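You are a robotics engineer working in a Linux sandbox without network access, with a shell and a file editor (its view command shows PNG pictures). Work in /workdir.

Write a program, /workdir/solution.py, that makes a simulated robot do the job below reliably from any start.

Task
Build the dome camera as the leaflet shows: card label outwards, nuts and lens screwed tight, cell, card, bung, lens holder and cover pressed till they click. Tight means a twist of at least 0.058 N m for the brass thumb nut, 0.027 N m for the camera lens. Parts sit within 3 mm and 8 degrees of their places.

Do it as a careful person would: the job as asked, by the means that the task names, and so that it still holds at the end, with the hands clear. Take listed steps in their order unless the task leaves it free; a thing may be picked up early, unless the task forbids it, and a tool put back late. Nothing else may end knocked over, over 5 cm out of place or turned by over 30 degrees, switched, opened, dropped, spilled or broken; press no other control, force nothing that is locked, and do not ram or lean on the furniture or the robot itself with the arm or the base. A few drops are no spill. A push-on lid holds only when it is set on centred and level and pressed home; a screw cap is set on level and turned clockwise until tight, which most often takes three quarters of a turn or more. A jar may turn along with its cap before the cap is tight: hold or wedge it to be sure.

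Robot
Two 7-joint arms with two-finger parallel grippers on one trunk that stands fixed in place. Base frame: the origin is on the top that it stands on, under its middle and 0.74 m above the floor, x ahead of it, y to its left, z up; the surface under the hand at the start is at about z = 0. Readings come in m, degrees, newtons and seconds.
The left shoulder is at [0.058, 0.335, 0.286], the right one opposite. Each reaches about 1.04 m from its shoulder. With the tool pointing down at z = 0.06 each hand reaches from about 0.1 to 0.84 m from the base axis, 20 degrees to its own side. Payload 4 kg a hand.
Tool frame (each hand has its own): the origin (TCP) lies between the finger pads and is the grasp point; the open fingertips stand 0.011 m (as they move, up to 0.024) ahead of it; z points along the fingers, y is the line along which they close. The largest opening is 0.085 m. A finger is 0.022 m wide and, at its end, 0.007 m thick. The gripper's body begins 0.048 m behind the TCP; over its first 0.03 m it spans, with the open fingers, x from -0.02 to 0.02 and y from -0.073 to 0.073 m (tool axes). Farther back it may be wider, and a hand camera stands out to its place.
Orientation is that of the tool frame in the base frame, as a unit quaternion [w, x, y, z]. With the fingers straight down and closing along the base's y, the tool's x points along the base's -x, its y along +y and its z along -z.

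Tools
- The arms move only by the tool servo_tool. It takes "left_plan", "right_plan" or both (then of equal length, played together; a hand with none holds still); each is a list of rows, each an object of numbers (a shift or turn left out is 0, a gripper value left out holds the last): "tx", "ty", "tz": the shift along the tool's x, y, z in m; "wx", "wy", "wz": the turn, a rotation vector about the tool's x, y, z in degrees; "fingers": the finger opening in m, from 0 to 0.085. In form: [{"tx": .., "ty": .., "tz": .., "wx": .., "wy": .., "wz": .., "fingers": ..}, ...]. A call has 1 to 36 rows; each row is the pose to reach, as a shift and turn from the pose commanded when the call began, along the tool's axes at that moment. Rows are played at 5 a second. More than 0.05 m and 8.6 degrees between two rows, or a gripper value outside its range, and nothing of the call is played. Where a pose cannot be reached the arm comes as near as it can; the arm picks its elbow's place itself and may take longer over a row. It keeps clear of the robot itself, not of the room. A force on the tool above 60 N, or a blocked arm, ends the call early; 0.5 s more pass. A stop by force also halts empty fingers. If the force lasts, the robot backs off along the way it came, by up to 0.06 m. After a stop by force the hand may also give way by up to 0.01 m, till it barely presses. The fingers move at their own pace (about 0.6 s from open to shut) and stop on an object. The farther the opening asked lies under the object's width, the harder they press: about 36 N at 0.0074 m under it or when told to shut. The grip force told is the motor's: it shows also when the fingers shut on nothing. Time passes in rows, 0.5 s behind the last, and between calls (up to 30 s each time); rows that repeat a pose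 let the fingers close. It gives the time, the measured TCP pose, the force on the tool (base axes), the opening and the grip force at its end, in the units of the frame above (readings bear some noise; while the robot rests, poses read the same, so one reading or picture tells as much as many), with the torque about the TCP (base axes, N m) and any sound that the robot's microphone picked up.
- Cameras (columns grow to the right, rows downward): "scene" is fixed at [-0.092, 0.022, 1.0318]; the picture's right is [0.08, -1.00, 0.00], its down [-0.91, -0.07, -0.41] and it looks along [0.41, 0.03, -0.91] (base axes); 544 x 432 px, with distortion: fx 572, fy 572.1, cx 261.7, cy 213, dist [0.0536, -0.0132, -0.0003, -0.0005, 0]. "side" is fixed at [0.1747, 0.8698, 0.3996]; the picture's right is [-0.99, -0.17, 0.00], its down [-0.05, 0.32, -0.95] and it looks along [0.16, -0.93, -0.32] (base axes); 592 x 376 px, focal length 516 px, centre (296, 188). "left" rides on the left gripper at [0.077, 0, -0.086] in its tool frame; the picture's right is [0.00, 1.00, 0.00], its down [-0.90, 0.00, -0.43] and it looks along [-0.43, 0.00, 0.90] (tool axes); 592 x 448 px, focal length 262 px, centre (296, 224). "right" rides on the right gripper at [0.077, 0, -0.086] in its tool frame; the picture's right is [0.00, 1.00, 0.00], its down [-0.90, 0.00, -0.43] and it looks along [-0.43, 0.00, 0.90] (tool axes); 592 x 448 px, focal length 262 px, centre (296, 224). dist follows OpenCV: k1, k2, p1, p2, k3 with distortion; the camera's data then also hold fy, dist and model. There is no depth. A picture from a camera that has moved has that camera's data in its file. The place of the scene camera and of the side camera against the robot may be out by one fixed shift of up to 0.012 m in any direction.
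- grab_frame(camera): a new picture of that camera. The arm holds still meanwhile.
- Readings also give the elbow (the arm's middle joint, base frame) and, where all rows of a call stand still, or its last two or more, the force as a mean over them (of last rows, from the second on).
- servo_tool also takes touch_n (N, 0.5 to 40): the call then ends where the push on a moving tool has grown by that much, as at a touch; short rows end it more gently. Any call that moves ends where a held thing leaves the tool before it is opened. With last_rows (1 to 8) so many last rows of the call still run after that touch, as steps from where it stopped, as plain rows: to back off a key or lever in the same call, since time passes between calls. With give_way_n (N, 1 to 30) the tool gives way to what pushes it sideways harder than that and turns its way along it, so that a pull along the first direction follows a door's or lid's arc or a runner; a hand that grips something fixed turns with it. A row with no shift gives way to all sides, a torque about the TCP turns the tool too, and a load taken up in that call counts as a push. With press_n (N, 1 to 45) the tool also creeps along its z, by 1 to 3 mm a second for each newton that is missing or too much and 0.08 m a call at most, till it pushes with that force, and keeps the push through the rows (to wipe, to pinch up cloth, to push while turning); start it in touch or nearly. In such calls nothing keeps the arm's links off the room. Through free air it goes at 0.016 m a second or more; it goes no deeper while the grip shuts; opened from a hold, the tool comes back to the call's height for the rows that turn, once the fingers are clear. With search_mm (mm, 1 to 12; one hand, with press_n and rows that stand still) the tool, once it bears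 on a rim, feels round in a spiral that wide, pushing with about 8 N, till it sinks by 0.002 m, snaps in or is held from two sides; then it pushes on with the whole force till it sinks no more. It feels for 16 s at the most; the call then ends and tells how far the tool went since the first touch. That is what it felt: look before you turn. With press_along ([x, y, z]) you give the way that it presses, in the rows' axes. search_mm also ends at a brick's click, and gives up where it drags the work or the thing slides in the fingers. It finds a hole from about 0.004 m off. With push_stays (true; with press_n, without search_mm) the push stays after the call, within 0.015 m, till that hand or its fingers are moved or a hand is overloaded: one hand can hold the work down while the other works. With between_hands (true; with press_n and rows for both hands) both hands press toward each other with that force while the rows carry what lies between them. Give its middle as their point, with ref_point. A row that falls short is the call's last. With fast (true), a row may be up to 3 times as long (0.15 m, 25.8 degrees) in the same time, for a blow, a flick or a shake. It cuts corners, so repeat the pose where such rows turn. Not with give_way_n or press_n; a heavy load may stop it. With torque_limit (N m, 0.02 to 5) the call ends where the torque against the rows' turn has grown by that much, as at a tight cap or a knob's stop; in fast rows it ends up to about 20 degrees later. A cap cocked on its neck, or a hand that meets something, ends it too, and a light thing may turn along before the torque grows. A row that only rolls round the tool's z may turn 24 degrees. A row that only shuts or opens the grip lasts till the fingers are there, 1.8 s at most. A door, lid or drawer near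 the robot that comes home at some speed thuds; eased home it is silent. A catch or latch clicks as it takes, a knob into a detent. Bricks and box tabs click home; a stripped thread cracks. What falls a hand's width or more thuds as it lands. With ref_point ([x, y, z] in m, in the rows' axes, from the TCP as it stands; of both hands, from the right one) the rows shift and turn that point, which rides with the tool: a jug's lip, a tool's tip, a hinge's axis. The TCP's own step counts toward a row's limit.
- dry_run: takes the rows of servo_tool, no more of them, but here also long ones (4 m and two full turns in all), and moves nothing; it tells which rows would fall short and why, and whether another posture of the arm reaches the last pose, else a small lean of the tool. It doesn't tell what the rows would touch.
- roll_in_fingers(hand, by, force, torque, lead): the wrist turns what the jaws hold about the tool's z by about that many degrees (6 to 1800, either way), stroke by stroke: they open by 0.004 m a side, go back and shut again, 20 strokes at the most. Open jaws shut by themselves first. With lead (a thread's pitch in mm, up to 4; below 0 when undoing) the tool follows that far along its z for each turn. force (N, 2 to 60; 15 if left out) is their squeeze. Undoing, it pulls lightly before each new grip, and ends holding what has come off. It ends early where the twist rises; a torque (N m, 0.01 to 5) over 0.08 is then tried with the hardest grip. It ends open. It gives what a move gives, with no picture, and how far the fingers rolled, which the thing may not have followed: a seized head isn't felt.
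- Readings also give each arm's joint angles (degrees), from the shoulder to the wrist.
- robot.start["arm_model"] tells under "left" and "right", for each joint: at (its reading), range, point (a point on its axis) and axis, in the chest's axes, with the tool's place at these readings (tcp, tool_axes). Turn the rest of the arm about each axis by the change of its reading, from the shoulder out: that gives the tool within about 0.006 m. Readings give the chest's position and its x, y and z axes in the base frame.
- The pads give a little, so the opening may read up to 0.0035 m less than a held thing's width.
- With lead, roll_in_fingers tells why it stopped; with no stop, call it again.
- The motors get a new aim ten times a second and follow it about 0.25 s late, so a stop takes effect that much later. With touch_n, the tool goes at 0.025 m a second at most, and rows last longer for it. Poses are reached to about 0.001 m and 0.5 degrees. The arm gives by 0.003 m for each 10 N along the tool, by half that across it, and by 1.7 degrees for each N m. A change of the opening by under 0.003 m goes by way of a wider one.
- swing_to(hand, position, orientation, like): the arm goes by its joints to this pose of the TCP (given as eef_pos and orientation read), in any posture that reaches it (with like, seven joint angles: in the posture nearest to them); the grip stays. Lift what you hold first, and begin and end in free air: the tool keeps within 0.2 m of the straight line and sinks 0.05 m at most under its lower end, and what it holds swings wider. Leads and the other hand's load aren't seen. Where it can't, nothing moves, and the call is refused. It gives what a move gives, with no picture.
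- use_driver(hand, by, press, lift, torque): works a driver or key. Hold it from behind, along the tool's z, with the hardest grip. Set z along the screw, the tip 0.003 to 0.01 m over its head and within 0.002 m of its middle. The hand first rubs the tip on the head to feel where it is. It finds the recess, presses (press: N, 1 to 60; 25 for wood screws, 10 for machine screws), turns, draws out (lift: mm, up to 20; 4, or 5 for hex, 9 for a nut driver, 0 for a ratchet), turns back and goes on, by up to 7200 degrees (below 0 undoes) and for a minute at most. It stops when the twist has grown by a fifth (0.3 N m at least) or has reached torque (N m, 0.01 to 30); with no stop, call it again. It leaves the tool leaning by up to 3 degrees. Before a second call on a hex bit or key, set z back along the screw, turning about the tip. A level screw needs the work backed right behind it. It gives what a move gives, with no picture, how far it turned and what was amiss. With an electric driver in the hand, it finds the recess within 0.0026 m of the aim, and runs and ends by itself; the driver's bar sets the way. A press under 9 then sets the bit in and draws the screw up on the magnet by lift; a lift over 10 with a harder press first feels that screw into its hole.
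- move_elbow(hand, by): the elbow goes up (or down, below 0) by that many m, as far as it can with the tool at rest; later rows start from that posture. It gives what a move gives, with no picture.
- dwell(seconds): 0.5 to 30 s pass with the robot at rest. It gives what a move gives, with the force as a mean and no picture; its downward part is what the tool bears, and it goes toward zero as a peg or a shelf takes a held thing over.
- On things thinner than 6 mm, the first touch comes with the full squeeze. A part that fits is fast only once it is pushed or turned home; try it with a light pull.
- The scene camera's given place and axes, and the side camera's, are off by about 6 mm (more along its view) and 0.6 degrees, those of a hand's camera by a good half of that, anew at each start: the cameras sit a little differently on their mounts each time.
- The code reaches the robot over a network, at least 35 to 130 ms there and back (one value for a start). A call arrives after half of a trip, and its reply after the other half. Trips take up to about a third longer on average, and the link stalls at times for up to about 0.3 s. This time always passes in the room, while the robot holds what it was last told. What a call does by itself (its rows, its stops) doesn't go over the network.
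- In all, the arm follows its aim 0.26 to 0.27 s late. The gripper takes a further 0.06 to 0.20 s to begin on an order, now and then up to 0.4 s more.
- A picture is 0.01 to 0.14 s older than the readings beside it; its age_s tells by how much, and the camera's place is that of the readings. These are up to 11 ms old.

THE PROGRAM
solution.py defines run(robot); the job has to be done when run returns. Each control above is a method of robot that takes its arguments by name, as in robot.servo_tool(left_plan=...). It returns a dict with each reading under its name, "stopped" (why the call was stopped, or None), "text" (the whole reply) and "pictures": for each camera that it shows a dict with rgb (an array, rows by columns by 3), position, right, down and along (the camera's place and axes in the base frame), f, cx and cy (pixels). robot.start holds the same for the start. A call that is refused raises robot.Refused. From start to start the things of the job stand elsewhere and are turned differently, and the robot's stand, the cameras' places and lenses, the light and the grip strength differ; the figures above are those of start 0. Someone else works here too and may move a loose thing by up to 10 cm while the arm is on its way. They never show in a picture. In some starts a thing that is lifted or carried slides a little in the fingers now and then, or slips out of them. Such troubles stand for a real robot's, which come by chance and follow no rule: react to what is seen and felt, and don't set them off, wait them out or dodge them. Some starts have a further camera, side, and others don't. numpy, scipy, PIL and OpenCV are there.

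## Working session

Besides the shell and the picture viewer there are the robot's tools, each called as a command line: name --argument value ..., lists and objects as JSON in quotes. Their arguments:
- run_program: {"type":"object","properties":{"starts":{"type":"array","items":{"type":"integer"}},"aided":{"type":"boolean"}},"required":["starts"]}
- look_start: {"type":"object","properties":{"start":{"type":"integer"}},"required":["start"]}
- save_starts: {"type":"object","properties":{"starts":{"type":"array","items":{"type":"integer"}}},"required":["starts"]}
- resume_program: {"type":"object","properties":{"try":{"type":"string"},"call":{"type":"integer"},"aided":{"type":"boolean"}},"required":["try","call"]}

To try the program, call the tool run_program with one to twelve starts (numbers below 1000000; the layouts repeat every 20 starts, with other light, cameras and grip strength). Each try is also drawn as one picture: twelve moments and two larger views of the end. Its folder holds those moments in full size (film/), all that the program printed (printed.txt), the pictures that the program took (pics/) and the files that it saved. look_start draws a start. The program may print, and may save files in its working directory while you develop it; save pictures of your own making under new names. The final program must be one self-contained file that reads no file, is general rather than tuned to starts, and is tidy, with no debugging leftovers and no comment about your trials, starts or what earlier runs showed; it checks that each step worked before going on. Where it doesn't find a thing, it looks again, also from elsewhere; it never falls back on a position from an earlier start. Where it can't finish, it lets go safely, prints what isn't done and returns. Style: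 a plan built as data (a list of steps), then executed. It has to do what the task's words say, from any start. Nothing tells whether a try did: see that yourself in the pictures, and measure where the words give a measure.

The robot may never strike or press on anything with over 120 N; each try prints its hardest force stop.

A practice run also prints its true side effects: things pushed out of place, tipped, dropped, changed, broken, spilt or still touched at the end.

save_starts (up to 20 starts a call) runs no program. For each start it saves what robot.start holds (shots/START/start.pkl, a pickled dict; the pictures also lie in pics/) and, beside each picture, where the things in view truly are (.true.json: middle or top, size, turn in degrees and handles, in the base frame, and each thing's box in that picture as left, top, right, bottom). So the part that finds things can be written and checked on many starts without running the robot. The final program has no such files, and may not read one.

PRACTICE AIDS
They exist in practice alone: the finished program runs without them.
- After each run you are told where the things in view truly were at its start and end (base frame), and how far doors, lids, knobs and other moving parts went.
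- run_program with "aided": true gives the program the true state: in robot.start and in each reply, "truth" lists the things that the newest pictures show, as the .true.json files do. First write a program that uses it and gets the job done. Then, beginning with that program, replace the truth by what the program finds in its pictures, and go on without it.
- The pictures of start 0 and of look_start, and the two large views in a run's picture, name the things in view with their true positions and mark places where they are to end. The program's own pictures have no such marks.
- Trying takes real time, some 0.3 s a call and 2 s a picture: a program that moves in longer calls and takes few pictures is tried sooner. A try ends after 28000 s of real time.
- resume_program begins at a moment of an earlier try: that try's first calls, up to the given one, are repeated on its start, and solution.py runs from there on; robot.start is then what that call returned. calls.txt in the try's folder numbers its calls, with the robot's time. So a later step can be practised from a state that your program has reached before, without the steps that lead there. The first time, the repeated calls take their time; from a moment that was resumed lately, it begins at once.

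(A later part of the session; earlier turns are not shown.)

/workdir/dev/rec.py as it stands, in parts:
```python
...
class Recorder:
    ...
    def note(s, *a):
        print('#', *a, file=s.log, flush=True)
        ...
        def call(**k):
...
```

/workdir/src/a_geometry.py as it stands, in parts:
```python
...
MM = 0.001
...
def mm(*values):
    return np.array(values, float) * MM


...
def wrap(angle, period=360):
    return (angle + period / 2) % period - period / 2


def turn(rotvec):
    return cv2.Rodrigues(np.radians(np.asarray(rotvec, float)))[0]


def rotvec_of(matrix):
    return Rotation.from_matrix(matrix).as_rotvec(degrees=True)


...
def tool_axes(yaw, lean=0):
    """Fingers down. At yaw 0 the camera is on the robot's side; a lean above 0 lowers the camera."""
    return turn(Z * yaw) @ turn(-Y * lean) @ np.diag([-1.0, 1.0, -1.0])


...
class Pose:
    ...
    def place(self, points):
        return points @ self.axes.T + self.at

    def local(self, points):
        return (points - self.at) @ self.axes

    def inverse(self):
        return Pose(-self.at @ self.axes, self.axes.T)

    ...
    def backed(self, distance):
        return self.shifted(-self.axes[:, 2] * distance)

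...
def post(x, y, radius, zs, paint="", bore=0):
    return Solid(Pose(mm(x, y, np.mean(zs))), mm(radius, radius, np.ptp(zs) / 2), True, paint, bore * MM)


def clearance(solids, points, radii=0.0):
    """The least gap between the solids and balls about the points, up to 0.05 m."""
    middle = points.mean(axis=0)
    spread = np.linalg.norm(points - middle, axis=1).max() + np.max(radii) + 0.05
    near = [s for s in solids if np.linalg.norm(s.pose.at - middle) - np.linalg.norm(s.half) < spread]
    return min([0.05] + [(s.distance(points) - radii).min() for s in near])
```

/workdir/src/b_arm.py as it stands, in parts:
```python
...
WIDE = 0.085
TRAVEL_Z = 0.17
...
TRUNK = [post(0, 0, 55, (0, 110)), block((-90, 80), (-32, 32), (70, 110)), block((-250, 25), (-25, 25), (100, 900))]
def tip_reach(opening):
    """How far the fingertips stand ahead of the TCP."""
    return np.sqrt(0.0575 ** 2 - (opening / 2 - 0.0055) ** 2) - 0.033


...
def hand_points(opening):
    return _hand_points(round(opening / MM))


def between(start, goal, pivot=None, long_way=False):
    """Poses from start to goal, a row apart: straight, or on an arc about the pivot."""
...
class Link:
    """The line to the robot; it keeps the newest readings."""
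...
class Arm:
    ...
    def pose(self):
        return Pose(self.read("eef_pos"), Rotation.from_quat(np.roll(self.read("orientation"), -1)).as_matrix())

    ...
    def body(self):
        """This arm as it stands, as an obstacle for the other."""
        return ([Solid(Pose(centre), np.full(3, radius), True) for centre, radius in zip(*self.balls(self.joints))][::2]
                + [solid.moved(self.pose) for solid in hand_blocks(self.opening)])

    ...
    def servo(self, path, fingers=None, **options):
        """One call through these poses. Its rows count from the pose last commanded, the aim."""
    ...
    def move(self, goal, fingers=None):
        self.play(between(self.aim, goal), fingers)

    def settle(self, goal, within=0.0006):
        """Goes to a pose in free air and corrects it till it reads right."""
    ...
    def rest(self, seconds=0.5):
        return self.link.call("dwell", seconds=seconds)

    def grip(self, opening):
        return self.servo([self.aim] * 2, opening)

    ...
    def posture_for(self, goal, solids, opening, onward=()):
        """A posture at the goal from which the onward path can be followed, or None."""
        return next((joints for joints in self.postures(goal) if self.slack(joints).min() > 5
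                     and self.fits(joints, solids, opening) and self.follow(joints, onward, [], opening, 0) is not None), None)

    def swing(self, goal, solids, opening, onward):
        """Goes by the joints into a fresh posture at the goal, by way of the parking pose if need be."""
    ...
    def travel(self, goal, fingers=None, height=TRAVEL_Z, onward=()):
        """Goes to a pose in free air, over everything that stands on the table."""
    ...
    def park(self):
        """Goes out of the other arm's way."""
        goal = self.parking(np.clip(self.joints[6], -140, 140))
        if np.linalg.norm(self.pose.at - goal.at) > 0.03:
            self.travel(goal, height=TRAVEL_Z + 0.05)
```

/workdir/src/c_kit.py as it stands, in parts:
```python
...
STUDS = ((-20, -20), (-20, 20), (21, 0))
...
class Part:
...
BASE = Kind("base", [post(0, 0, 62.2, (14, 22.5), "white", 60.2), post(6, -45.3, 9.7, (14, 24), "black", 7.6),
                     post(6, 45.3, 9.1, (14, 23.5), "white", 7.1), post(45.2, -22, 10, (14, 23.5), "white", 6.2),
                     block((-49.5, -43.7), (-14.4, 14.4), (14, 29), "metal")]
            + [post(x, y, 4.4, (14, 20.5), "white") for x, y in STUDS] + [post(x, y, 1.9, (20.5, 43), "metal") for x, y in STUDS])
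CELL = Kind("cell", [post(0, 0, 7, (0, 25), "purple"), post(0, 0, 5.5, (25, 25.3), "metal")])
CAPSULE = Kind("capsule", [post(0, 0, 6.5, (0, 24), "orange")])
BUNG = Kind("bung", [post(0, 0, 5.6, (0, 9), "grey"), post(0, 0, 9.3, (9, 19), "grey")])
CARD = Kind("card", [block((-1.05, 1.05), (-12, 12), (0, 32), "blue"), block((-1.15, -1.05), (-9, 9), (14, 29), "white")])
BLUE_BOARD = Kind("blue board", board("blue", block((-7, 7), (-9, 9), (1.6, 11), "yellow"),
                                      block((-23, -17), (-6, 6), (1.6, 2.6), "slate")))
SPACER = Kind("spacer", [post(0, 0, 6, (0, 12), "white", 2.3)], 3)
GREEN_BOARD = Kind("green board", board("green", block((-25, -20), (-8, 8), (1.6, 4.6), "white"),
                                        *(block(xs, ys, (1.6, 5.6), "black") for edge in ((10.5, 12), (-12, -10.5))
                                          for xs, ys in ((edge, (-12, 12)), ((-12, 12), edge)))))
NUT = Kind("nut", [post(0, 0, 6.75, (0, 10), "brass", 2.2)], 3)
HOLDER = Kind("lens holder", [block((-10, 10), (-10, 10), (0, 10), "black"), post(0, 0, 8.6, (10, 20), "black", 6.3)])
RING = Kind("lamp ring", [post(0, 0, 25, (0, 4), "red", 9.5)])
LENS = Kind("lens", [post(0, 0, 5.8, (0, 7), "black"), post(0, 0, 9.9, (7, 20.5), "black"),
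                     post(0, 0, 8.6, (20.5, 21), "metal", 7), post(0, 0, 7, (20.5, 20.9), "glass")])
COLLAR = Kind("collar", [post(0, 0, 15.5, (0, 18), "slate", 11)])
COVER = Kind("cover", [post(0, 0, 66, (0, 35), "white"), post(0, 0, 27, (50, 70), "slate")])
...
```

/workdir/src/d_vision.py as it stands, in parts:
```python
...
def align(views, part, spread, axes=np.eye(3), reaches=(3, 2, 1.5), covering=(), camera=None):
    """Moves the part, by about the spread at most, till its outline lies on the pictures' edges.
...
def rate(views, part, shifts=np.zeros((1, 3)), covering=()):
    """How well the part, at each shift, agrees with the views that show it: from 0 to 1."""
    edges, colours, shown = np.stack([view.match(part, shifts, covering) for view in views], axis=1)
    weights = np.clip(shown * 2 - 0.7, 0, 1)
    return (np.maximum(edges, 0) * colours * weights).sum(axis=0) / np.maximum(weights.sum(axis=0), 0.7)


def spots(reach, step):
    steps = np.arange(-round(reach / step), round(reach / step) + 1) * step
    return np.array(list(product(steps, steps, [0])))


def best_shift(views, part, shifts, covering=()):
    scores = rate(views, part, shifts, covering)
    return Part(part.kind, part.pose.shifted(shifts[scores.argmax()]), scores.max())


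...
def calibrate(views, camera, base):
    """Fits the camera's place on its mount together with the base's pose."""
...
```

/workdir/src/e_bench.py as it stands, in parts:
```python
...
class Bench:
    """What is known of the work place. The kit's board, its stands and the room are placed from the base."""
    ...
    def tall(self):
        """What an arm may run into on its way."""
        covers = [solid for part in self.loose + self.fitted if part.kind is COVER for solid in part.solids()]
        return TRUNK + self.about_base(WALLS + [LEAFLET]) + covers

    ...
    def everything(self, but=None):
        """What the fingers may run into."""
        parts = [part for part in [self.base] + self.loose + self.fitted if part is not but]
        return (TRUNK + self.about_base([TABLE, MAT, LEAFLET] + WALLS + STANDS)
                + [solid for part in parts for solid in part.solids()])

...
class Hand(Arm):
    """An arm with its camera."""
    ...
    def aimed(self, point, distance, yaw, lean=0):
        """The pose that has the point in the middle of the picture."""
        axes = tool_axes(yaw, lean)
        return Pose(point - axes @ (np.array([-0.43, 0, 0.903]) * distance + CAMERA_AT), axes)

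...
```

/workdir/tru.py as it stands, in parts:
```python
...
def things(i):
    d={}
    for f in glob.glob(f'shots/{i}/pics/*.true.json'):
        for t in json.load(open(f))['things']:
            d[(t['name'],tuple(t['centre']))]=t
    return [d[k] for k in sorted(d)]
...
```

View /workdir/v/a.png

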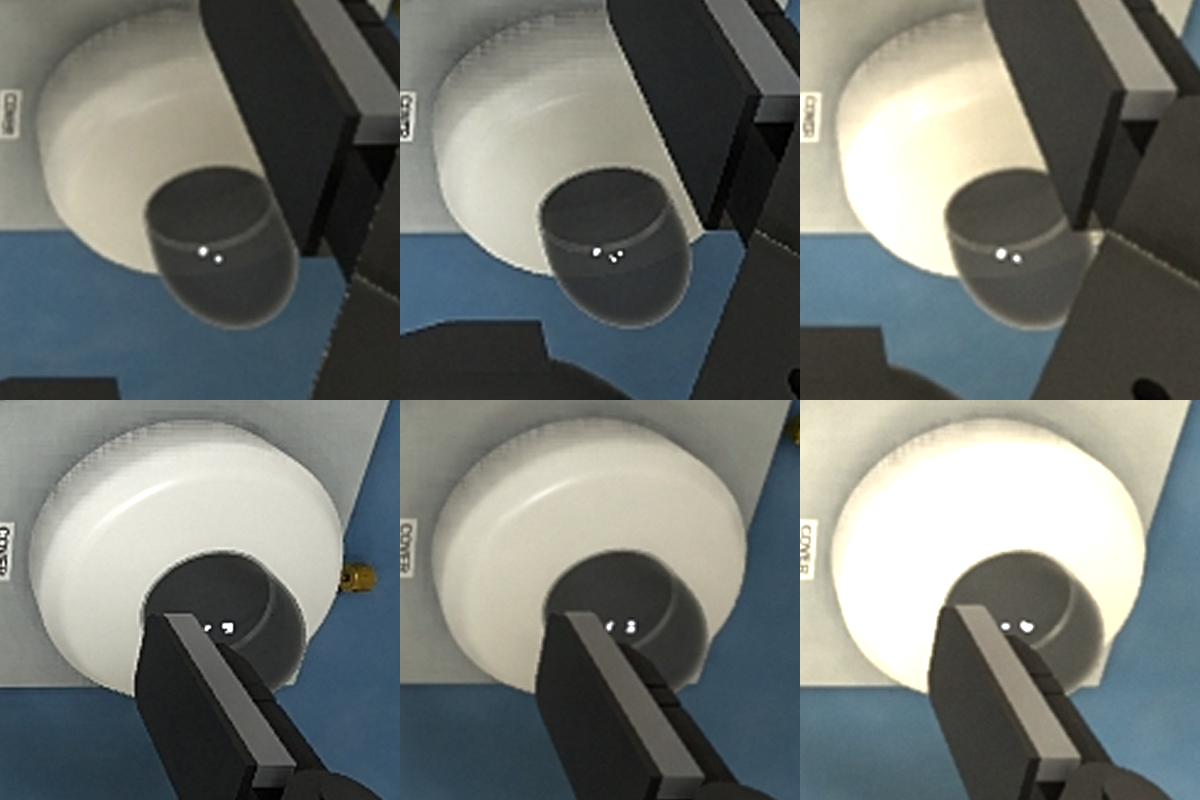

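```bash
cd /workdir && cat > dev/e5.py <<'E'
SHORT={'clock cell':CELL,'drying capsule':CAPSULE,'cable hole bung':BUNG,'memory card':CARD,'blue circuit board':BLUE_BOARD,'board spacer':SPACER,'green sensor board':GREEN_BOARD,'brass thumb nut':NUT,'lens holder':HOLDER,'night lamp ring':RING,'camera lens':LENS,'lens collar':COLLAR,'dome cover':COVER}
import os, sys, json
# kind: width, tips above foot, yaws
GR={CELL:(14,14,None),CAPSULE:(13,12,None),BUNG:(19,11,None),CARD:(2.1,20,(90,-90)),BLUE_BOARD:(56,-3,(90,-90)),GREEN_BOARD:(56,-3,(90,-90)),SPACER:(12,4,None),NUT:(13.5,4,None),HOLDER:(20,5.5,(0,90,180,-90)),RING:(50,-1,None),LENS:(20,10,None),COLLAR:(31,6,None),COVER:(53,54,None)}
# kind, seat, entry z, how
SEQ=[(CELL,(6,-45.3,14),24,'press'),(CAPSULE,(6,45.3,14),23.5,'set'),(BUNG,(45.2,-22,14.5),23.5,'press'),(CARD,(-46.6,0,15),29,'press'),(BLUE_BOARD,(0,0,20.5),43,'set')]+[(SPACER,(x,y,22.1),43,'set') for x,y in STUDS]+[(GREEN_BOARD,(0,0,34.1),43,'set')]+[(NUT,(x,y,35.7),43,'screw') for x,y in STUDS]+[(HOLDER,(0,0,35.7),40,'press'),(RING,(0,0,45.7),56,'set'),(LENS,(0,0,48.7),56,'screw'),(COLLAR,(0,0,49.7),70,'set'),(COVER,(0,0,14),24,'press')]
def grasp(k, pose, yaw):
    w, tips, _ = GR[k]
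    return pose @ Pose(Z * (tips * MM + tip_reach(w * MM)), tool_axes(yaw))
def run(robot):
    start = int(os.getcwd().split('start')[-1]); var = start // 20 % 3
    rec = Recorder(robot); link = Link(rec); bench = Bench(); note = rec.note
    H = {h: Hand(link, h, bench) for h in ('left', 'right')}; H['left'].other = H['right']; H['right'].other = H['left']
    def look(a, tag): rec.tag = tag; return a.look()
    sys.path.insert(0, '/workdir'); cwd = os.getcwd(); os.chdir('/workdir'); from tru import things; T = things(start % 20); os.chdir(cwd)
    vs = []
    for a in sorted(H.values(), key=lambda a: -a.pose.at[1] * a.side):
        a.swing(Pose(np.array([0.33, 0.2 * a.side, 0.27]), tool_axes(0)), TRUNK + a.other.body(), WIDE, []); vs.append(look(a, 'first'))
    ring = [t for t in T if t['name'].startswith('night')][0]['centre']
    base = Part(BASE, Pose(np.array([ring[0] - .01, ring[1] + .135, 0]))); bench.base = base; b = base.pose.at
    for a in H.values(): a.splay = np.degrees(np.arcsin(np.clip((b[1] * a.side + 0.40 - 0.335) / 0.28, 0, 0.85)))
    for a in (H['left'], H['right']):
        a.other.park(); vs = []
        for yaw, lean in ((0, 0), (60, 25), (90, -25), (180, 0), (135, 25)):
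            try: a.travel(a.aimed(b + Z * 0.02, 0.17, yaw * a.side, lean)); vs.append(look(a, 'calib'))
            except Trouble as e: note('calib', yaw, lean, e)
        B = calibrate(vs, a.camera, base); note('CAL', a.name, (B.pose.at - b) * 1e3, B.pose.yaw, B.score, a.camera.offset.at * 1e3, rotvec_of(a.camera.offset.axes))
        _pk.dump((a.camera.offset.at, a.camera.offset.axes, a.camera.cast, B.pose.at, B.pose.axes, b), open(f'cal_{a.name}.pkl', 'wb'))
    def part_of(t):
        k = SHORT[t['name']]; z = t['foot_top_z'][0]; z = 0.0083 if 0.007 < z < .01 else z
        return Part(k, Pose(np.r_[t['centre'][:2], z], turn(Z * (t['yaw'] if k is HOLDER else 0))))
    bench.loose = [part_of(t) for t in T if t['name'] in SHORT]
    if not any(p.kind is COVER for p in bench.loose): bench.loose.append(Part(COVER, Pose(b + mm(100, -295, 8.3))))
    if var == 0:
        a = H['right']
        for yaw, lean in ((-60, 30), (-120, 30), (-90, 0), (-180, 20), (0, 0)):
            try: a.travel(a.aimed(b + mm(100, -295, 50), 0.22, yaw, lean), height=0.2); look(a, 'cover')
            except Trouble as e: note('cover', yaw, lean, e)
    def near(sol): return [s for s in sol if s.half[0] < .8 and s.half[1] != .38]
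    def step(k, seat, entry, how):
        w, tips, yaws = GR[k]; w *= MM; op = min(WIDE, w + (0.012 if k is not CARD else 0.02)); seat = Pose(b + mm(*seat)); best = None
        for p in [p for p in bench.loose if p.kind is k]:
            for a in H.values():
                sol = bench.everything(p) + [post(*a.other.shoulder[:2] / MM, 50, (0, 700))]
                for yaw in yaws or range(-180, 180, 15):
                    g = grasp(k, p.pose, yaw); c = clearance(near(sol), g.place(hand_points(op)))
                    if c < 0.002 or a.posture_for(g.backed(0.08), bench.tall(), op, between(g.backed(0.08), g)) is None: continue
                    s = min(c, 0.008) * 1e3 - abs(wrap(g.yaw - 90 * a.side)) / 60 - np.linalg.norm(g.at - a.shoulder) * 5
                    if best is None or s > best[0]: best = s, p, a, yaw
        if best is None: note('NO GRASP'); return True
        _, p, a, yaw = best; a.other.park()
        g = grasp(k, p.pose, yaw); a.travel(g.backed(0.07), op, onward=between(g.backed(0.07), g)); v = look(a, 'close ' + k.name)
        ts = [t for t in rec.truth if SHORT.get(t['name']) is k and np.linalg.norm((np.array(t['centre']) - b)[:2]) > 0.07]
        if ts:
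            t = min(ts, key=lambda t: np.linalg.norm(np.array(t['centre']) - p.middle)); note('truth', t['centre'], t['yaw'], t['tilt'])
            if np.linalg.norm(np.array(t['centre']) - p.middle) > 0.004 and not t['tilt']:
                p.pose = part_of(t).pose; return False
        q = p
        if k not in (CARD, COVER):
            q = best_shift([v], p, spots(.004, .0005)); q = align([v], q, (2, 2, 0, 0, 0, 0 if k.round else 3)); note('seen', q.pose.at * 1e3, q.pose.yaw, 'moved', (q.pose.at - p.pose.at) * 1e3, rate([v], q))
        g = grasp(k, q.pose, yaw); a.settle(g.backed(k.height - tips * MM + 0.006))
        r = a.servo(between(a.aim, g), touch_n=5); a.settle(g); v = look(a, 'around ' + k.name)
        if k not in (CARD, COVER):
            q2 = align([v], q, (2, 2, 0, 0, 0, 0 if k.round else 3)); note('again', (q2.pose.at - q.pose.at) * 1e3, rate([v], q2))
        a.grip(0); held = a.pose.inverse() @ q.pose; held.at[1] = 0
        if k is HOLDER or not k.round: held.axes = tool_axes(yaw).T
        r = a.servo(between(a.aim, a.aim.backed(0.03)), touch_n=15)
        if a.opening < w - 0.005 or 'left the tool' in (r['stopped'] or ''):
            note('SLIP'); a.move(a.aim.backed(0.04), op); return False
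        bench.loose.remove(p); sol = bench.everything(); best = None
        for yw in yaws or range(-180, 180, 15):
            g = grasp(k, seat, yw); c = clearance(near(sol), g.place(hand_points(w + 0.003)))
            if yaws and k is not HOLDER and yw != yaw: continue
            if a.posture_for(g.backed(0.08), bench.tall(), op, between(g.backed(0.08), g)) is None: continue
            s = min(c, 0.006) * 1e3 - abs(wrap(yw - 90 * a.side)) / 90
            if best is None or s > best[0]: best = s, yw, c
        note('seat yaw', best); axes = tool_axes(best[1]); lift = entry * MM - seat.at[2] + 0.005
        def tool(z): return Pose(seat.at + Z * z - axes @ held.at, axes)
        try: a.travel(tool(lift + 0.015 + (0.06 if k is COVER else 0)), onward=between(tool(lift), tool(0)), height=TRAVEL_Z + (0.06 if k is COVER else 0))
        except Trouble as e: note('LOST', e); return True
        v = look(a, 'held ' + k.name)
        if k is not COVER:
            h0 = Part(k, a.pose @ held); h1 = align([v], h0, (2, 0.3, 0, 0, 0, 0), a.pose.axes); h2 = align([v], h0, (2, 0.3, 2, 0, 3, 0), a.pose.axes)
            note('held', held.at * 1e3, 'fit x', a.pose.local(h1.pose.at) * 1e3, 'fit xz', a.pose.local(h2.pose.at) * 1e3, h2.pose.tilt, rate([v], h2))
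        for t in rec.truth:
            if SHORT.get(t['name']) is k and np.linalg.norm(np.array(t['centre']) - a.pose.at) < 0.05: note('true in hand', a.pose.local(np.array(t['centre'])) * 1e3, t['tilt'], 'believed', (held.at - Z * k.height / 2) * 1e3)
        a.settle(tool(lift), 0.0003)
        def foot(): return (((a.pose @ held).at - b) * 1e3).round(1)
        r = a.servo(between(a.aim, tool(-0.003)), touch_n=3); a.rest(); note('first touch foot', foot())
        if foot()[2] > seat.at[2] * 1e3 + 3 and how != 'screw' and k is not COVER:
            a.servo([a.aim] * 5, press_n=6, search_mm=3); note('searched foot', foot())
        if how == 'screw':
            if var == 1: a.servo([a.aim] * 5, press_n=4, search_mm=2); note('searched foot', foot())
            else: a.servo([a.aim] * 5, press_n=3); note('pressed foot', foot())
            look(a, 'onthread ' + k.name)
            for i in range(8):
                r = link.call('roll_in_fingers', hand=a.name, by=360, force=(20, 30, 15)[var], torque=(0.075 if k is NUT else 0.04), lead=(1.0, 0.7, 2.0)[var]); a.aim = a.pose; note('rolled foot', foot())
                look(a, 'rolled ' + k.name); note([(t['yaw'], t['foot_top_z']) for t in rec.truth if SHORT.get(t['name']) is k and np.linalg.norm((np.array(t['centre']) - seat.at)[:2]) < 0.012])
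                if r['stopped']: break
        else:
            for f in ((6, 10, 14, 18, 24, 32, 40) if how == 'press' else (4,)):
                r = a.servo([a.aim] * 8, press_n=f); note('press', f, 'foot', foot())
                if r.get('heard'): break
            a.servo([a.aim] * 6, press_n=1); note('eased foot', foot())
            look(a, 'seated ' + k.name)
        a.grip(w + 0.003); a.move(a.aim.backed(0.06)); v = look(a, 'placed ' + k.name)
        for t in rec.truth:
            if SHORT.get(t['name']) is k and np.linalg.norm((np.array(t['centre']) - seat.at)[:2]) < 0.02: note('TRUTH', (np.array(t['centre']) - b) * 1e3, t['yaw'], t['tilt'], t['foot_top_z'])
        bench.fitted.append(Part(k, seat)); return True
    for s in SEQ:
        note('=====', s[0].name)
        for i in range(4):
            if step(*s): break
    for a in H.values(): a.park()
E
./build dev/rec.py dev/e5.py
```

```text
948 solution.py
```

run_program --starts '[60,25,45,40,20,62,42,22]' --aided true

```text
start 60: the program crashed; ended at 800 s after 418 calls; force stops 0; side effects: none; picture: runs/010_start60/film.png
truly, at the start (base frame, m): drying capsule middle [0.152, -0.025, 0.012], turned -26.0 degrees; blue circuit board middle [0.335, 0.195, 0.023], turned -90.0 degrees; green sensor board middle [0.335, 0.295, 0.02], turned -90.0 degrees; board spacer middle [0.387, 0.356, 0.015], turned 143.0 degrees; board spacer middle [0.483, 0.034, 0.014], turned -149.0 degrees; board spacer middle [0.481, -0.001, 0.014], turned 56.0 degrees; night lamp ring middle [0.33, -0.105, 0.02], turned -90.0 degrees; lens collar middle [0.128, 0.046, 0.009], turned 12.0 degrees; clock cell middle [0.466, 0.127, 0.021], turned 159.0 degrees; memory card middle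 [0.255, 0.28, 0.024], turned -90.0 degrees; cable hole bung middle [0.472, 0.275, 0.018], turned -4.0 degrees; brass thumb nut middle [0.446, -0.02, 0.013], turned -65.0 degrees; brass thumb nut middle [0.091, -0.207, 0.005], turned 52.0 degrees; brass thumb nut middle [0.518, -0.206, 0.005], turned 149.0 degrees; lens holder middle [0.262, -0.342, 0.018], turned 60.0 degrees; camera lens middle [0.153, -0.317, 0.011], turned -138.0 degrees
truly, at the end (base frame, m): drying capsule middle [0.145, -0.035, 0.006], turned -41.0 degrees; blue circuit board middle [0.318, 0.03, 0.025], turned -90.0 degrees; green sensor board middle [0.319, 0.03, 0.036], turned -90.0 degrees; board spacer middle [0.298, 0.01, 0.028], turned 135.0 degrees; board spacer middle [0.339, 0.03, 0.028], turned -21.0 degrees; board spacer middle [0.298, 0.05, 0.028], turned 69.0 degrees; night lamp ring middle [0.329, -0.105, 0.02], turned -90.0 degrees; lens collar middle [0.128, 0.046, 0.009], turned 12.0 degrees; clock cell middle [0.324, -0.015, 0.027], turned 158.0 degrees; memory card middle [0.272, 0.03, 0.032], turned -90.0 degrees; cable hole bung middle [0.363, 0.008, 0.026], turned -5.0 degrees; brass thumb nut middle [0.298, 0.01, 0.04], turned 74.0 degrees; brass thumb nut middle [0.091, -0.207, 0.005], turned 52.0 degrees; brass thumb nut middle [0.518, -0.206, 0.005], turned 149.0 degrees; lens holder middle [0.262, -0.342, 0.018], turned 60.0 degrees; camera lens middle [0.153, -0.317, 0.011], turned -138.0 degrees
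Traceback (most recent call last):
  File "solution.py", line 947, in run
    if step(*s): break
       ~~~~^^^^
  File "solution.py", line 886, in step
    g = grasp(k, p.pose, yaw); a.travel(g.backed(0.07), op, onward=between(g.backed(0.07), g)); v = look(a, 'close ' + k.name)
                               ~~~~~~~~^^^^^^^^^^^^^^^^^^^^^^^^^^^^^^^^^^^^^^^^^^^^^^^^^^^^^^^
  File "solution.py", line 392, in travel
    self.swing(over, solids, opening, between(over, goal) + list(onward))
    ~~~~~~~~~~^^^^^^^^^^^^^^^^^^^^^^^^^^^^^^^^^^^^^^^^^^^^^^^^^^^^^^^^^^^
  File "solution.py", line 368, in swing
    raise Trouble(f"the {self.name} arm has no posture for that place")
<run_path>.Trouble: the left arm has no posture for that place

start 25: the program ran to its end; ended at 1664 s after 605 calls; force stops 0; side effects: none; picture: runs/010_start25/film.png
truly, at the start (base frame, m): drying capsule middle [0.155, -0.028, 0.012], turned 64.0 degrees; blue circuit board middle [0.335, 0.195, 0.023], turned -90.0 degrees; green sensor board middle [0.335, 0.295, 0.02], turned -90.0 degrees; board spacer middle [0.367, 0.352, 0.014], turned 168.0 degrees; board spacer middle [0.289, 0.39, 0.015], turned -22.0 degrees; board spacer middle [0.481, 0.255, 0.014], turned -47.0 degrees; night lamp ring middle [0.33, -0.105, 0.02], turned -90.0 degrees; lens collar middle [0.458, -0.081, 0.017], turned 13.0 degrees; clock cell middle [0.464, 0.137, 0.021], turned 177.0 degrees; memory card middle [0.255, 0.28, 0.024], turned -90.0 degrees; cable hole bung middle [0.225, 0.01, 0.018], turned 134.0 degrees; brass thumb nut middle [0.484, 0.09, 0.013], turned -38.0 degrees; brass thumb nut middle [0.427, 0.011, 0.013], turned 54.0 degrees; brass thumb nut middle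 [0.46, -0.165, 0.013], turned -174.0 degrees; lens holder middle [0.12, -0.043, 0.01], turned 91.0 degrees; camera lens middle [0.245, -0.31, 0.019], turned 137.0 degrees
truly, at the end (base frame, m): drying capsule middle [0.326, 0.075, 0.026], turned 65.0 degrees; blue circuit board middle [0.32, 0.03, 0.026], turned -90.0 degrees; green sensor board middle [0.321, 0.031, 0.036], turned -90.0 degrees; board spacer middle [0.3, 0.011, 0.028], turned 153.0 degrees; board spacer middle [0.287, 0.39, 0.014], turned -22.0 degrees; board spacer middle [0.3, 0.051, 0.028], turned -59.0 degrees; night lamp ring middle [0.321, 0.027, 0.048], turned -95.0 degrees; lens collar middle [0.321, 0.028, 0.06], turned 14.0 degrees; clock cell middle [0.326, -0.015, 0.027], turned 176.0 degrees; memory card middle [0.274, 0.031, 0.032], turned -90.0 degrees; cable hole bung middle [0.365, 0.008, 0.026], turned 163.0 degrees; brass thumb nut middle [0.3, 0.05, 0.04], turned 30.0 degrees; brass thumb nut middle [0.341, 0.03, 0.04], turned -93.0 degrees; brass thumb nut middle [0.3, 0.01, 0.04], turned 109.0 degrees; lens holder middle [0.12, -0.043, 0.01], turned 91.0 degrees; camera lens middle [0.32, 0.027, 0.054], turned 133.0 degrees

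start 45: the program ran to its end; ended at 1687 s after 624 calls; force stops 0; side effects: none; picture: runs/010_start45/film.png
truly, at the start (base frame, m): drying capsule middle [0.155, -0.028, 0.012], turned 64.0 degrees; blue circuit board middle [0.335, 0.195, 0.023], turned -90.0 degrees; green sensor board middle [0.335, 0.295, 0.02], turned -90.0 degrees; board spacer middle [0.367, 0.352, 0.014], turned 168.0 degrees; board spacer middle [0.289, 0.39, 0.015], turned -22.0 degrees; board spacer middle [0.481, 0.255, 0.014], turned -47.0 degrees; night lamp ring middle [0.33, -0.105, 0.02], turned -90.0 degrees; lens collar middle [0.458, -0.081, 0.017], turned 13.0 degrees; clock cell middle [0.464, 0.137, 0.021], turned 177.0 degrees; memory card middle [0.255, 0.28, 0.024], turned -90.0 degrees; cable hole bung middle [0.225, 0.01, 0.018], turned 134.0 degrees; brass thumb nut middle [0.484, 0.09, 0.013], turned -38.0 degrees; brass thumb nut middle [0.427, 0.011, 0.013], turned 54.0 degrees; brass thumb nut middle [0.46, -0.165, 0.013], turned -174.0 degrees; lens holder middle [0.12, -0.043, 0.01], turned 91.0 degrees; camera lens middle [0.245, -0.31, 0.019], turned 137.0 degrees
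truly, at the end (base frame, m): drying capsule middle [0.327, 0.074, 0.026], turned 110.0 degrees; blue circuit board middle [0.32, 0.029, 0.026], turned -90.0 degrees; green sensor board middle [0.319, 0.03, 0.036], turned -91.0 degrees; board spacer middle [0.299, 0.009, 0.028], turned 145.0 degrees; board spacer middle [0.291, 0.39, 0.014], turned -22.0 degrees; night lamp ring middle [0.325, 0.029, 0.046], turned -166.0 degrees; lens collar middle [0.324, 0.029, 0.061], turned 14.0 degrees; clock cell middle [0.326, -0.016, 0.027], turned 175.0 degrees; memory card middle [0.274, 0.03, 0.032], turned -90.0 degrees; cable hole bung middle [0.365, 0.007, 0.026], turned 163.0 degrees; brass thumb nut middle [0.3, 0.05, 0.04], turned 17.0 degrees; brass thumb nut middle [0.341, 0.029, 0.04], turned -43.0 degrees; brass thumb nut middle [0.3, 0.01, 0.04], turned 152.0 degrees; lens holder middle [0.12, -0.043, 0.01], turned 91.0 degrees; camera lens middle [0.323, 0.029, 0.051], turned 144.0 degrees; dome cover middle [0.32, 0.03, 0.059], turned -90.0 degrees

start 40: the program crashed; ended at 769 s after 381 calls; force stops 0; side effects: none; picture: runs/010_start40/film.png
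truly, at the start (base frame, m): drying capsule middle [0.152, -0.025, 0.012], turned -26.0 degrees; blue circuit board middle [0.335, 0.195, 0.023], turned -90.0 degrees; green sensor board middle [0.335, 0.295, 0.02], turned -90.0 degrees; board spacer middle [0.387, 0.356, 0.015], turned 143.0 degrees; board spacer middle [0.483, 0.034, 0.014], turned -149.0 degrees; board spacer middle [0.481, -0.001, 0.014], turned 56.0 degrees; night lamp ring middle [0.33, -0.105, 0.02], turned -90.0 degrees; lens collar middle [0.128, 0.046, 0.009], turned 12.0 degrees; clock cell middle [0.466, 0.127, 0.021], turned 159.0 degrees; memory card middle [0.255, 0.28, 0.024], turned -90.0 degrees; cable hole bung middle [0.472, 0.275, 0.018], turned -4.0 degrees; brass thumb nut middle [0.446, -0.02, 0.013], turned -64.0 degrees; brass thumb nut middle [0.091, -0.207, 0.005], turned 52.0 degrees; brass thumb nut middle [0.518, -0.205, 0.005], turned 149.0 degrees; lens holder middle [0.262, -0.342, 0.018], turned 60.0 degrees; camera lens middle [0.153, -0.317, 0.011], turned -138.0 degrees
truly, at the end (base frame, m): drying capsule middle [0.326, 0.075, 0.026], turned -57.0 degrees; blue circuit board middle [0.319, 0.03, 0.026], turned -91.0 degrees; green sensor board middle [0.319, 0.03, 0.037], turned -90.0 degrees; board spacer middle [0.299, 0.05, 0.028], turned 69.0 degrees; night lamp ring middle [0.33, -0.105, 0.02], turned -90.0 degrees; lens collar middle [0.128, 0.046, 0.009], turned 12.0 degrees; clock cell middle [0.325, -0.015, 0.027], turned 158.0 degrees; memory card middle [0.273, 0.03, 0.032], turned -90.0 degrees; cable hole bung middle [0.364, 0.008, 0.026], turned -5.0 degrees; brass thumb nut middle [0.299, 0.01, 0.04], turned -106.0 degrees; brass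 thumb nut middle [0.091, -0.207, 0.005], turned 52.0 degrees; brass thumb nut middle [0.518, -0.205, 0.005], turned 149.0 degrees; lens holder middle [0.262, -0.342, 0.018], turned 60.0 degrees; camera lens middle [0.153, -0.317, 0.011], turned -138.0 degrees; dome cover middle [0.42, -0.265, 0.053], turned -90.0 degrees
Traceback (most recent call last):
  File "solution.py", line 947, in run
    if step(*s): break
       ~~~~^^^^
  File "solution.py", line 886, in step
    g = grasp(k, p.pose, yaw); a.travel(g.backed(0.07), op, onward=between(g.backed(0.07), g)); v = look(a, 'close ' + k.name)
                               ~~~~~~~~^^^^^^^^^^^^^^^^^^^^^^^^^^^^^^^^^^^^^^^^^^^^^^^^^^^^^^^
  File "solution.py", line 392, in travel
    self.swing(over, solids, opening, between(over, goal) + list(onward))
    ~~~~~~~~~~^^^^^^^^^^^^^^^^^^^^^^^^^^^^^^^^^^^^^^^^^^^^^^^^^^^^^^^^^^^
  File "solution.py", line 368, in swing
    raise Trouble(f"the {self.name} arm has no posture for that place")
<run_path>.Trouble: the left arm has no posture for that place

start 20: the program crashed; ended at 769 s after 372 calls; force stops 0; side effects: none; picture: runs/010_start20/film.png
truly, at the start (base frame, m): drying capsule middle [0.152, -0.025, 0.012], turned -26.0 degrees; blue circuit board middle [0.335, 0.195, 0.023], turned -90.0 degrees; green sensor board middle [0.335, 0.295, 0.02], turned -90.0 degrees; board spacer middle [0.387, 0.356, 0.015], turned 143.0 degrees; board spacer middle [0.483, 0.034, 0.014], turned -149.0 degrees; board spacer middle [0.481, -0.001, 0.014], turned 56.0 degrees; night lamp ring middle [0.33, -0.105, 0.02], turned -90.0 degrees; lens collar middle [0.128, 0.046, 0.009], turned 12.0 degrees; clock cell middle [0.466, 0.127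, 0.021], turned 159.0 degrees; memory card middle [0.255, 0.28, 0.024], turned -90.0 degrees; cable hole bung middle [0.472, 0.275, 0.018], turned -4.0 degrees; brass thumb nut middle [0.446, -0.02, 0.013], turned -64.0 degrees; brass thumb nut middle [0.091, -0.207, 0.005], turned 52.0 degrees; brass thumb nut middle [0.518, -0.205, 0.005], turned 149.0 degrees; lens holder middle [0.262, -0.342, 0.018], turned 60.0 degrees; camera lens middle [0.153, -0.317, 0.011], turned -138.0 degrees
truly, at the end (base frame, m): drying capsule middle [0.324, 0.074, 0.026], turned -55.0 degrees; blue circuit board middle [0.319, 0.029, 0.025], turned -90.0 degrees; green sensor board middle [0.319, 0.029, 0.036], turned -90.0 degrees; board spacer middle [0.299, 0.009, 0.028], turned 129.0 degrees; board spacer middle [0.299, 0.049, 0.028], turned 76.0 degrees; night lamp ring middle [0.33, -0.105, 0.02], turned -90.0 degrees; lens collar middle [0.128, 0.046, 0.009], turned 12.0 degrees; clock cell middle [0.325, -0.016, 0.027], turned 160.0 degrees; memory card middle [0.273, 0.029, 0.032], turned -90.0 degrees; cable hole bung middle [0.364, 0.008, 0.026], turned -5.0 degrees; brass thumb nut middle [0.299, 0.009, 0.04], turned -97.0 degrees; brass thumb nut middle [0.091, -0.207, 0.005], turned 52.0 degrees; brass thumb nut middle [0.518, -0.205, 0.005], turned 149.0 degrees; lens holder middle [0.262, -0.342, 0.018], turned 60.0 degrees; camera lens middle [0.153, -0.317, 0.011], turned -138.0 degrees; dome cover middle [0.42, -0.265, 0.053], turned -90.0 degrees
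Traceback (most recent call last):
  File "solution.py", line 947, in run
    if step(*s): break
       ~~~~^^^^
  File "solution.py", line 886, in step
    g = grasp(k, p.pose, yaw); a.travel(g.backed(0.07), op, onward=between(g.backed(0.07), g)); v = look(a, 'close ' + k.name)
                               ~~~~~~~~^^^^^^^^^^^^^^^^^^^^^^^^^^^^^^^^^^^^^^^^^^^^^^^^^^^^^^^
  File "solution.py", line 392, in travel
    self.swing(over, solids, opening, between(over, goal) + list(onward))
    ~~~~~~~~~~^^^^^^^^^^^^^^^^^^^^^^^^^^^^^^^^^^^^^^^^^^^^^^^^^^^^^^^^^^^
  File "solution.py", line 368, in swing
    raise Trouble(f"the {self.name} arm has no posture for that place")
<run_path>.Trouble: the left arm has no posture for that place

start 62: the program ran to its end; ended at 1245 s after 610 calls; force stops 0; side effects: none; picture: runs/010_start62/film.png
truly, at the start (base frame, m): drying capsule middle [0.488, 0.257, 0.02], turned -112.0 degrees; blue circuit board middle [0.335, 0.145, 0.023], turned -90.0 degrees; green sensor board middle [0.335, 0.245, 0.02], turned -90.0 degrees; board spacer middle [0.258, 0.335, 0.014], turned 1.0 degrees; board spacer middle [0.178, 0.178, 0.006], turned -93.0 degrees; board spacer middle [0.467, 0.132, 0.014], turned 36.0 degrees; night lamp ring middle [0.33, -0.155, 0.02], turned -90.0 degrees; lens collar middle [0.445, 0.012, 0.017], turned -24.0 degrees; clock cell middle [0.145, 0.211, 0.013], turned -2.0 degrees; memory card middle [0.255, 0.23, 0.024], turned -90.0 degrees; cable hole bung middle [0.426, 0.28, 0.018], turned 20.0 degrees; brass thumb nut middle [0.464, -0.127, 0.013], turned -65.0 degrees; brass thumb nut middle [0.154, 0.07, 0.005], turned 166.0 degrees; brass thumb nut middle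 [0.139, -0.195, 0.005], turned -70.0 degrees; lens holder middle [0.234, -0.438, 0.01], turned 137.0 degrees; camera lens middle [0.207, -0.004, 0.019], turned -162.0 degrees
truly, at the end (base frame, m): drying capsule middle [0.323, 0.072, 0.015], turned 98.0 degrees; blue circuit board middle [0.319, -0.02, 0.028], turned -85.0 degrees; green sensor board middle [0.371, 0.014, 0.029], turned -160.0 degrees; board spacer middle [0.51, -0.028, 0.006], turned 1.0 degrees; board spacer middle [0.31, -0.04, 0.03], turned 32.0 degrees; night lamp ring middle [0.314, 0.022, 0.033], turned 126.0 degrees; lens collar middle [0.308, -0.015, 0.044], turned -2.0 degrees; clock cell middle [0.328, -0.063, 0.03], turned 18.0 degrees; memory card middle [0.272, -0.023, 0.032], turned -84.0 degrees; cable hole bung middle [0.365, -0.037, 0.03], turned 25.0 degrees; brass thumb nut middle [0.27, -0.001, 0.02], turned -141.0 degrees; brass thumb nut middle [0.3, -0.041, 0.042], turned 7.0 degrees; brass thumb nut middle [0.371, 0.017, 0.033], turned 149.0 degrees; lens holder middle [0.234, -0.438, 0.01], turned 137.0 degrees; camera lens middle [0.308, 0.021, 0.038], turned 145.0 degrees; dome cover middle [0.324, -0.015, 0.07], turned -90.0 degrees

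start 42: the program ran to its end; ended at 1028 s after 576 calls; force stops 0; side effects: dome spacer2 on the floor; picture: runs/010_start42/film.png
truly, at the start (base frame, m): drying capsule middle [0.488, 0.257, 0.02], turned -112.0 degrees; blue circuit board middle [0.335, 0.145, 0.023], turned -90.0 degrees; green sensor board middle [0.335, 0.245, 0.02], turned -90.0 degrees; board spacer middle [0.258, 0.335, 0.014], turned 1.0 degrees; board spacer middle [0.178, 0.178, 0.006], turned -93.0 degrees; board spacer middle [0.467, 0.132, 0.014], turned 36.0 degrees; night lamp ring middle [0.33, -0.155, 0.02], turned -90.0 degrees; lens collar middle [0.445, 0.012, 0.017], turned -24.0 degrees; clock cell middle [0.145, 0.211, 0.013], turned -2.0 degrees; memory card middle [0.255, 0.23, 0.024], turned -90.0 degrees; cable hole bung middle [0.426, 0.28, 0.018], turned 20.0 degrees; brass thumb nut middle [0.464, -0.127, 0.013], turned -65.0 degrees; brass thumb nut middle [0.154, 0.07, 0.005], turned 166.0 degrees; brass thumb nut middle [0.139, -0.196, 0.005], turned -70.0 degrees; lens holder middle [0.234, -0.438, 0.01], turned 137.0 degrees; camera lens middle [0.207, -0.004, 0.019], turned -162.0 degrees
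truly, at the end (base frame, m): drying capsule middle [0.495, -0.29, 0.014], turned 93.0 degrees; blue circuit board middle [0.306, -0.008, 0.029], turned -110.0 degrees; green sensor board middle [0.323, 0.028, 0.035], turned -117.0 degrees; board spacer middle [0.358, -0.137, 0.014], turned -71.0 degrees; night lamp ring middle [0.351, -0.009, 0.038], turned -31.0 degrees; lens collar middle [0.361, -0.031, 0.032], turned 173.0 degrees; clock cell middle [0.291, -0.05, 0.029], turned -13.0 degrees; memory card middle [0.264, 0.013, 0.036], turned -116.0 degrees; cable hole bung middle [0.337, -0.046, 0.027], turned -5.0 degrees; brass thumb nut middle [0.351, 0.018, 0.022], turned -60.0 degrees; brass thumb nut middle [0.279, -0.017, 0.043], turned 115.0 degrees; lens holder middle [0.234, -0.438, 0.01], turned 137.0 degrees; camera lens middle [0.455, -0.078, 0.018], turned 180.0 degrees; dome cover middle [0.319, -0.019, 0.068], turned -90.0 degrees

start 22: the program crashed; ended at 84 s after 41 calls; force stops 0; side effects: none; picture: runs/010_start22/film.png
truly, at the start (base frame, m): drying capsule middle [0.488, 0.257, 0.021], turned -112.0 degrees; blue circuit board middle [0.335, 0.145, 0.023], turned -90.0 degrees; green sensor board middle [0.335, 0.245, 0.02], turned -90.0 degrees; board spacer middle [0.258, 0.335, 0.014], turned 1.0 degrees; board spacer middle [0.178, 0.178, 0.006], turned -93.0 degrees; board spacer middle [0.467, 0.132, 0.014], turned 36.0 degrees; night lamp ring middle [0.33, -0.155, 0.02], turned -90.0 degrees; lens collar middle [0.445, 0.012, 0.017], turned -24.0 degrees; clock cell middle [0.145, 0.211, 0.013], turned -2.0 degrees; memory card middle [0.255, 0.23, 0.024], turned -90.0 degrees; cable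 hole bung middle [0.426, 0.28, 0.018], turned 20.0 degrees; brass thumb nut middle [0.464, -0.127, 0.013], turned -65.0 degrees; brass thumb nut middle [0.154, 0.07, 0.005], turned 166.0 degrees; brass thumb nut middle [0.139, -0.196, 0.005], turned -70.0 degrees; lens holder middle [0.234, -0.438, 0.01], turned 137.0 degrees; camera lens middle [0.207, -0.004, 0.019], turned -162.0 degrees
truly, at the end (base frame, m): drying capsule middle [0.488, 0.257, 0.021], turned -112.0 degrees; blue circuit board middle [0.335, 0.145, 0.023], turned -90.0 degrees; green sensor board middle [0.335, 0.245, 0.02], turned -90.0 degrees; board spacer middle [0.258, 0.335, 0.014], turned 1.0 degrees; board spacer middle [0.178, 0.178, 0.006], turned -93.0 degrees; board spacer middle [0.467, 0.132, 0.014], turned 36.0 degrees; night lamp ring middle [0.33, -0.155, 0.02], turned -90.0 degrees; lens collar middle [0.445, 0.012, 0.017], turned -24.0 degrees; clock cell middle [0.145, 0.211, 0.013], turned -2.0 degrees; memory card middle [0.255, 0.23, 0.024], turned -90.0 degrees; cable hole bung middle [0.426, 0.28, 0.018], turned 20.0 degrees; brass thumb nut middle [0.464, -0.127, 0.013], turned -65.0 degrees; brass thumb nut middle [0.154, 0.07, 0.005], turned 166.0 degrees; brass thumb nut middle [0.139, -0.196, 0.005], turned -70.0 degrees; lens holder middle [0.234, -0.438, 0.01], turned 137.0 degrees; camera lens middle [0.207, -0.004, 0.019], turned -162.0 degrees
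Traceback (most recent call last):
  File "solution.py", line 947, in run
    if step(*s): break
       ~~~~^^^^
  File "solution.py", line 886, in step
    g = grasp(k, p.pose, yaw); a.travel(g.backed(0.07), op, onward=between(g.backed(0.07), g)); v = look(a, 'close ' + k.name)
                               ~~~~~~~~^^^^^^^^^^^^^^^^^^^^^^^^^^^^^^^^^^^^^^^^^^^^^^^^^^^^^^^
  File "solution.py", line 392, in travel
    self.swing(over, solids, opening, between(over, goal) + list(onward))
    ~~~~~~~~~~^^^^^^^^^^^^^^^^^^^^^^^^^^^^^^^^^^^^^^^^^^^^^^^^^^^^^^^^^^^
  File "solution.py", line 368, in swing
    raise Trouble(f"the {self.name} arm has no posture for that place")
<run_path>.Trouble: the right arm has no posture for that place
```

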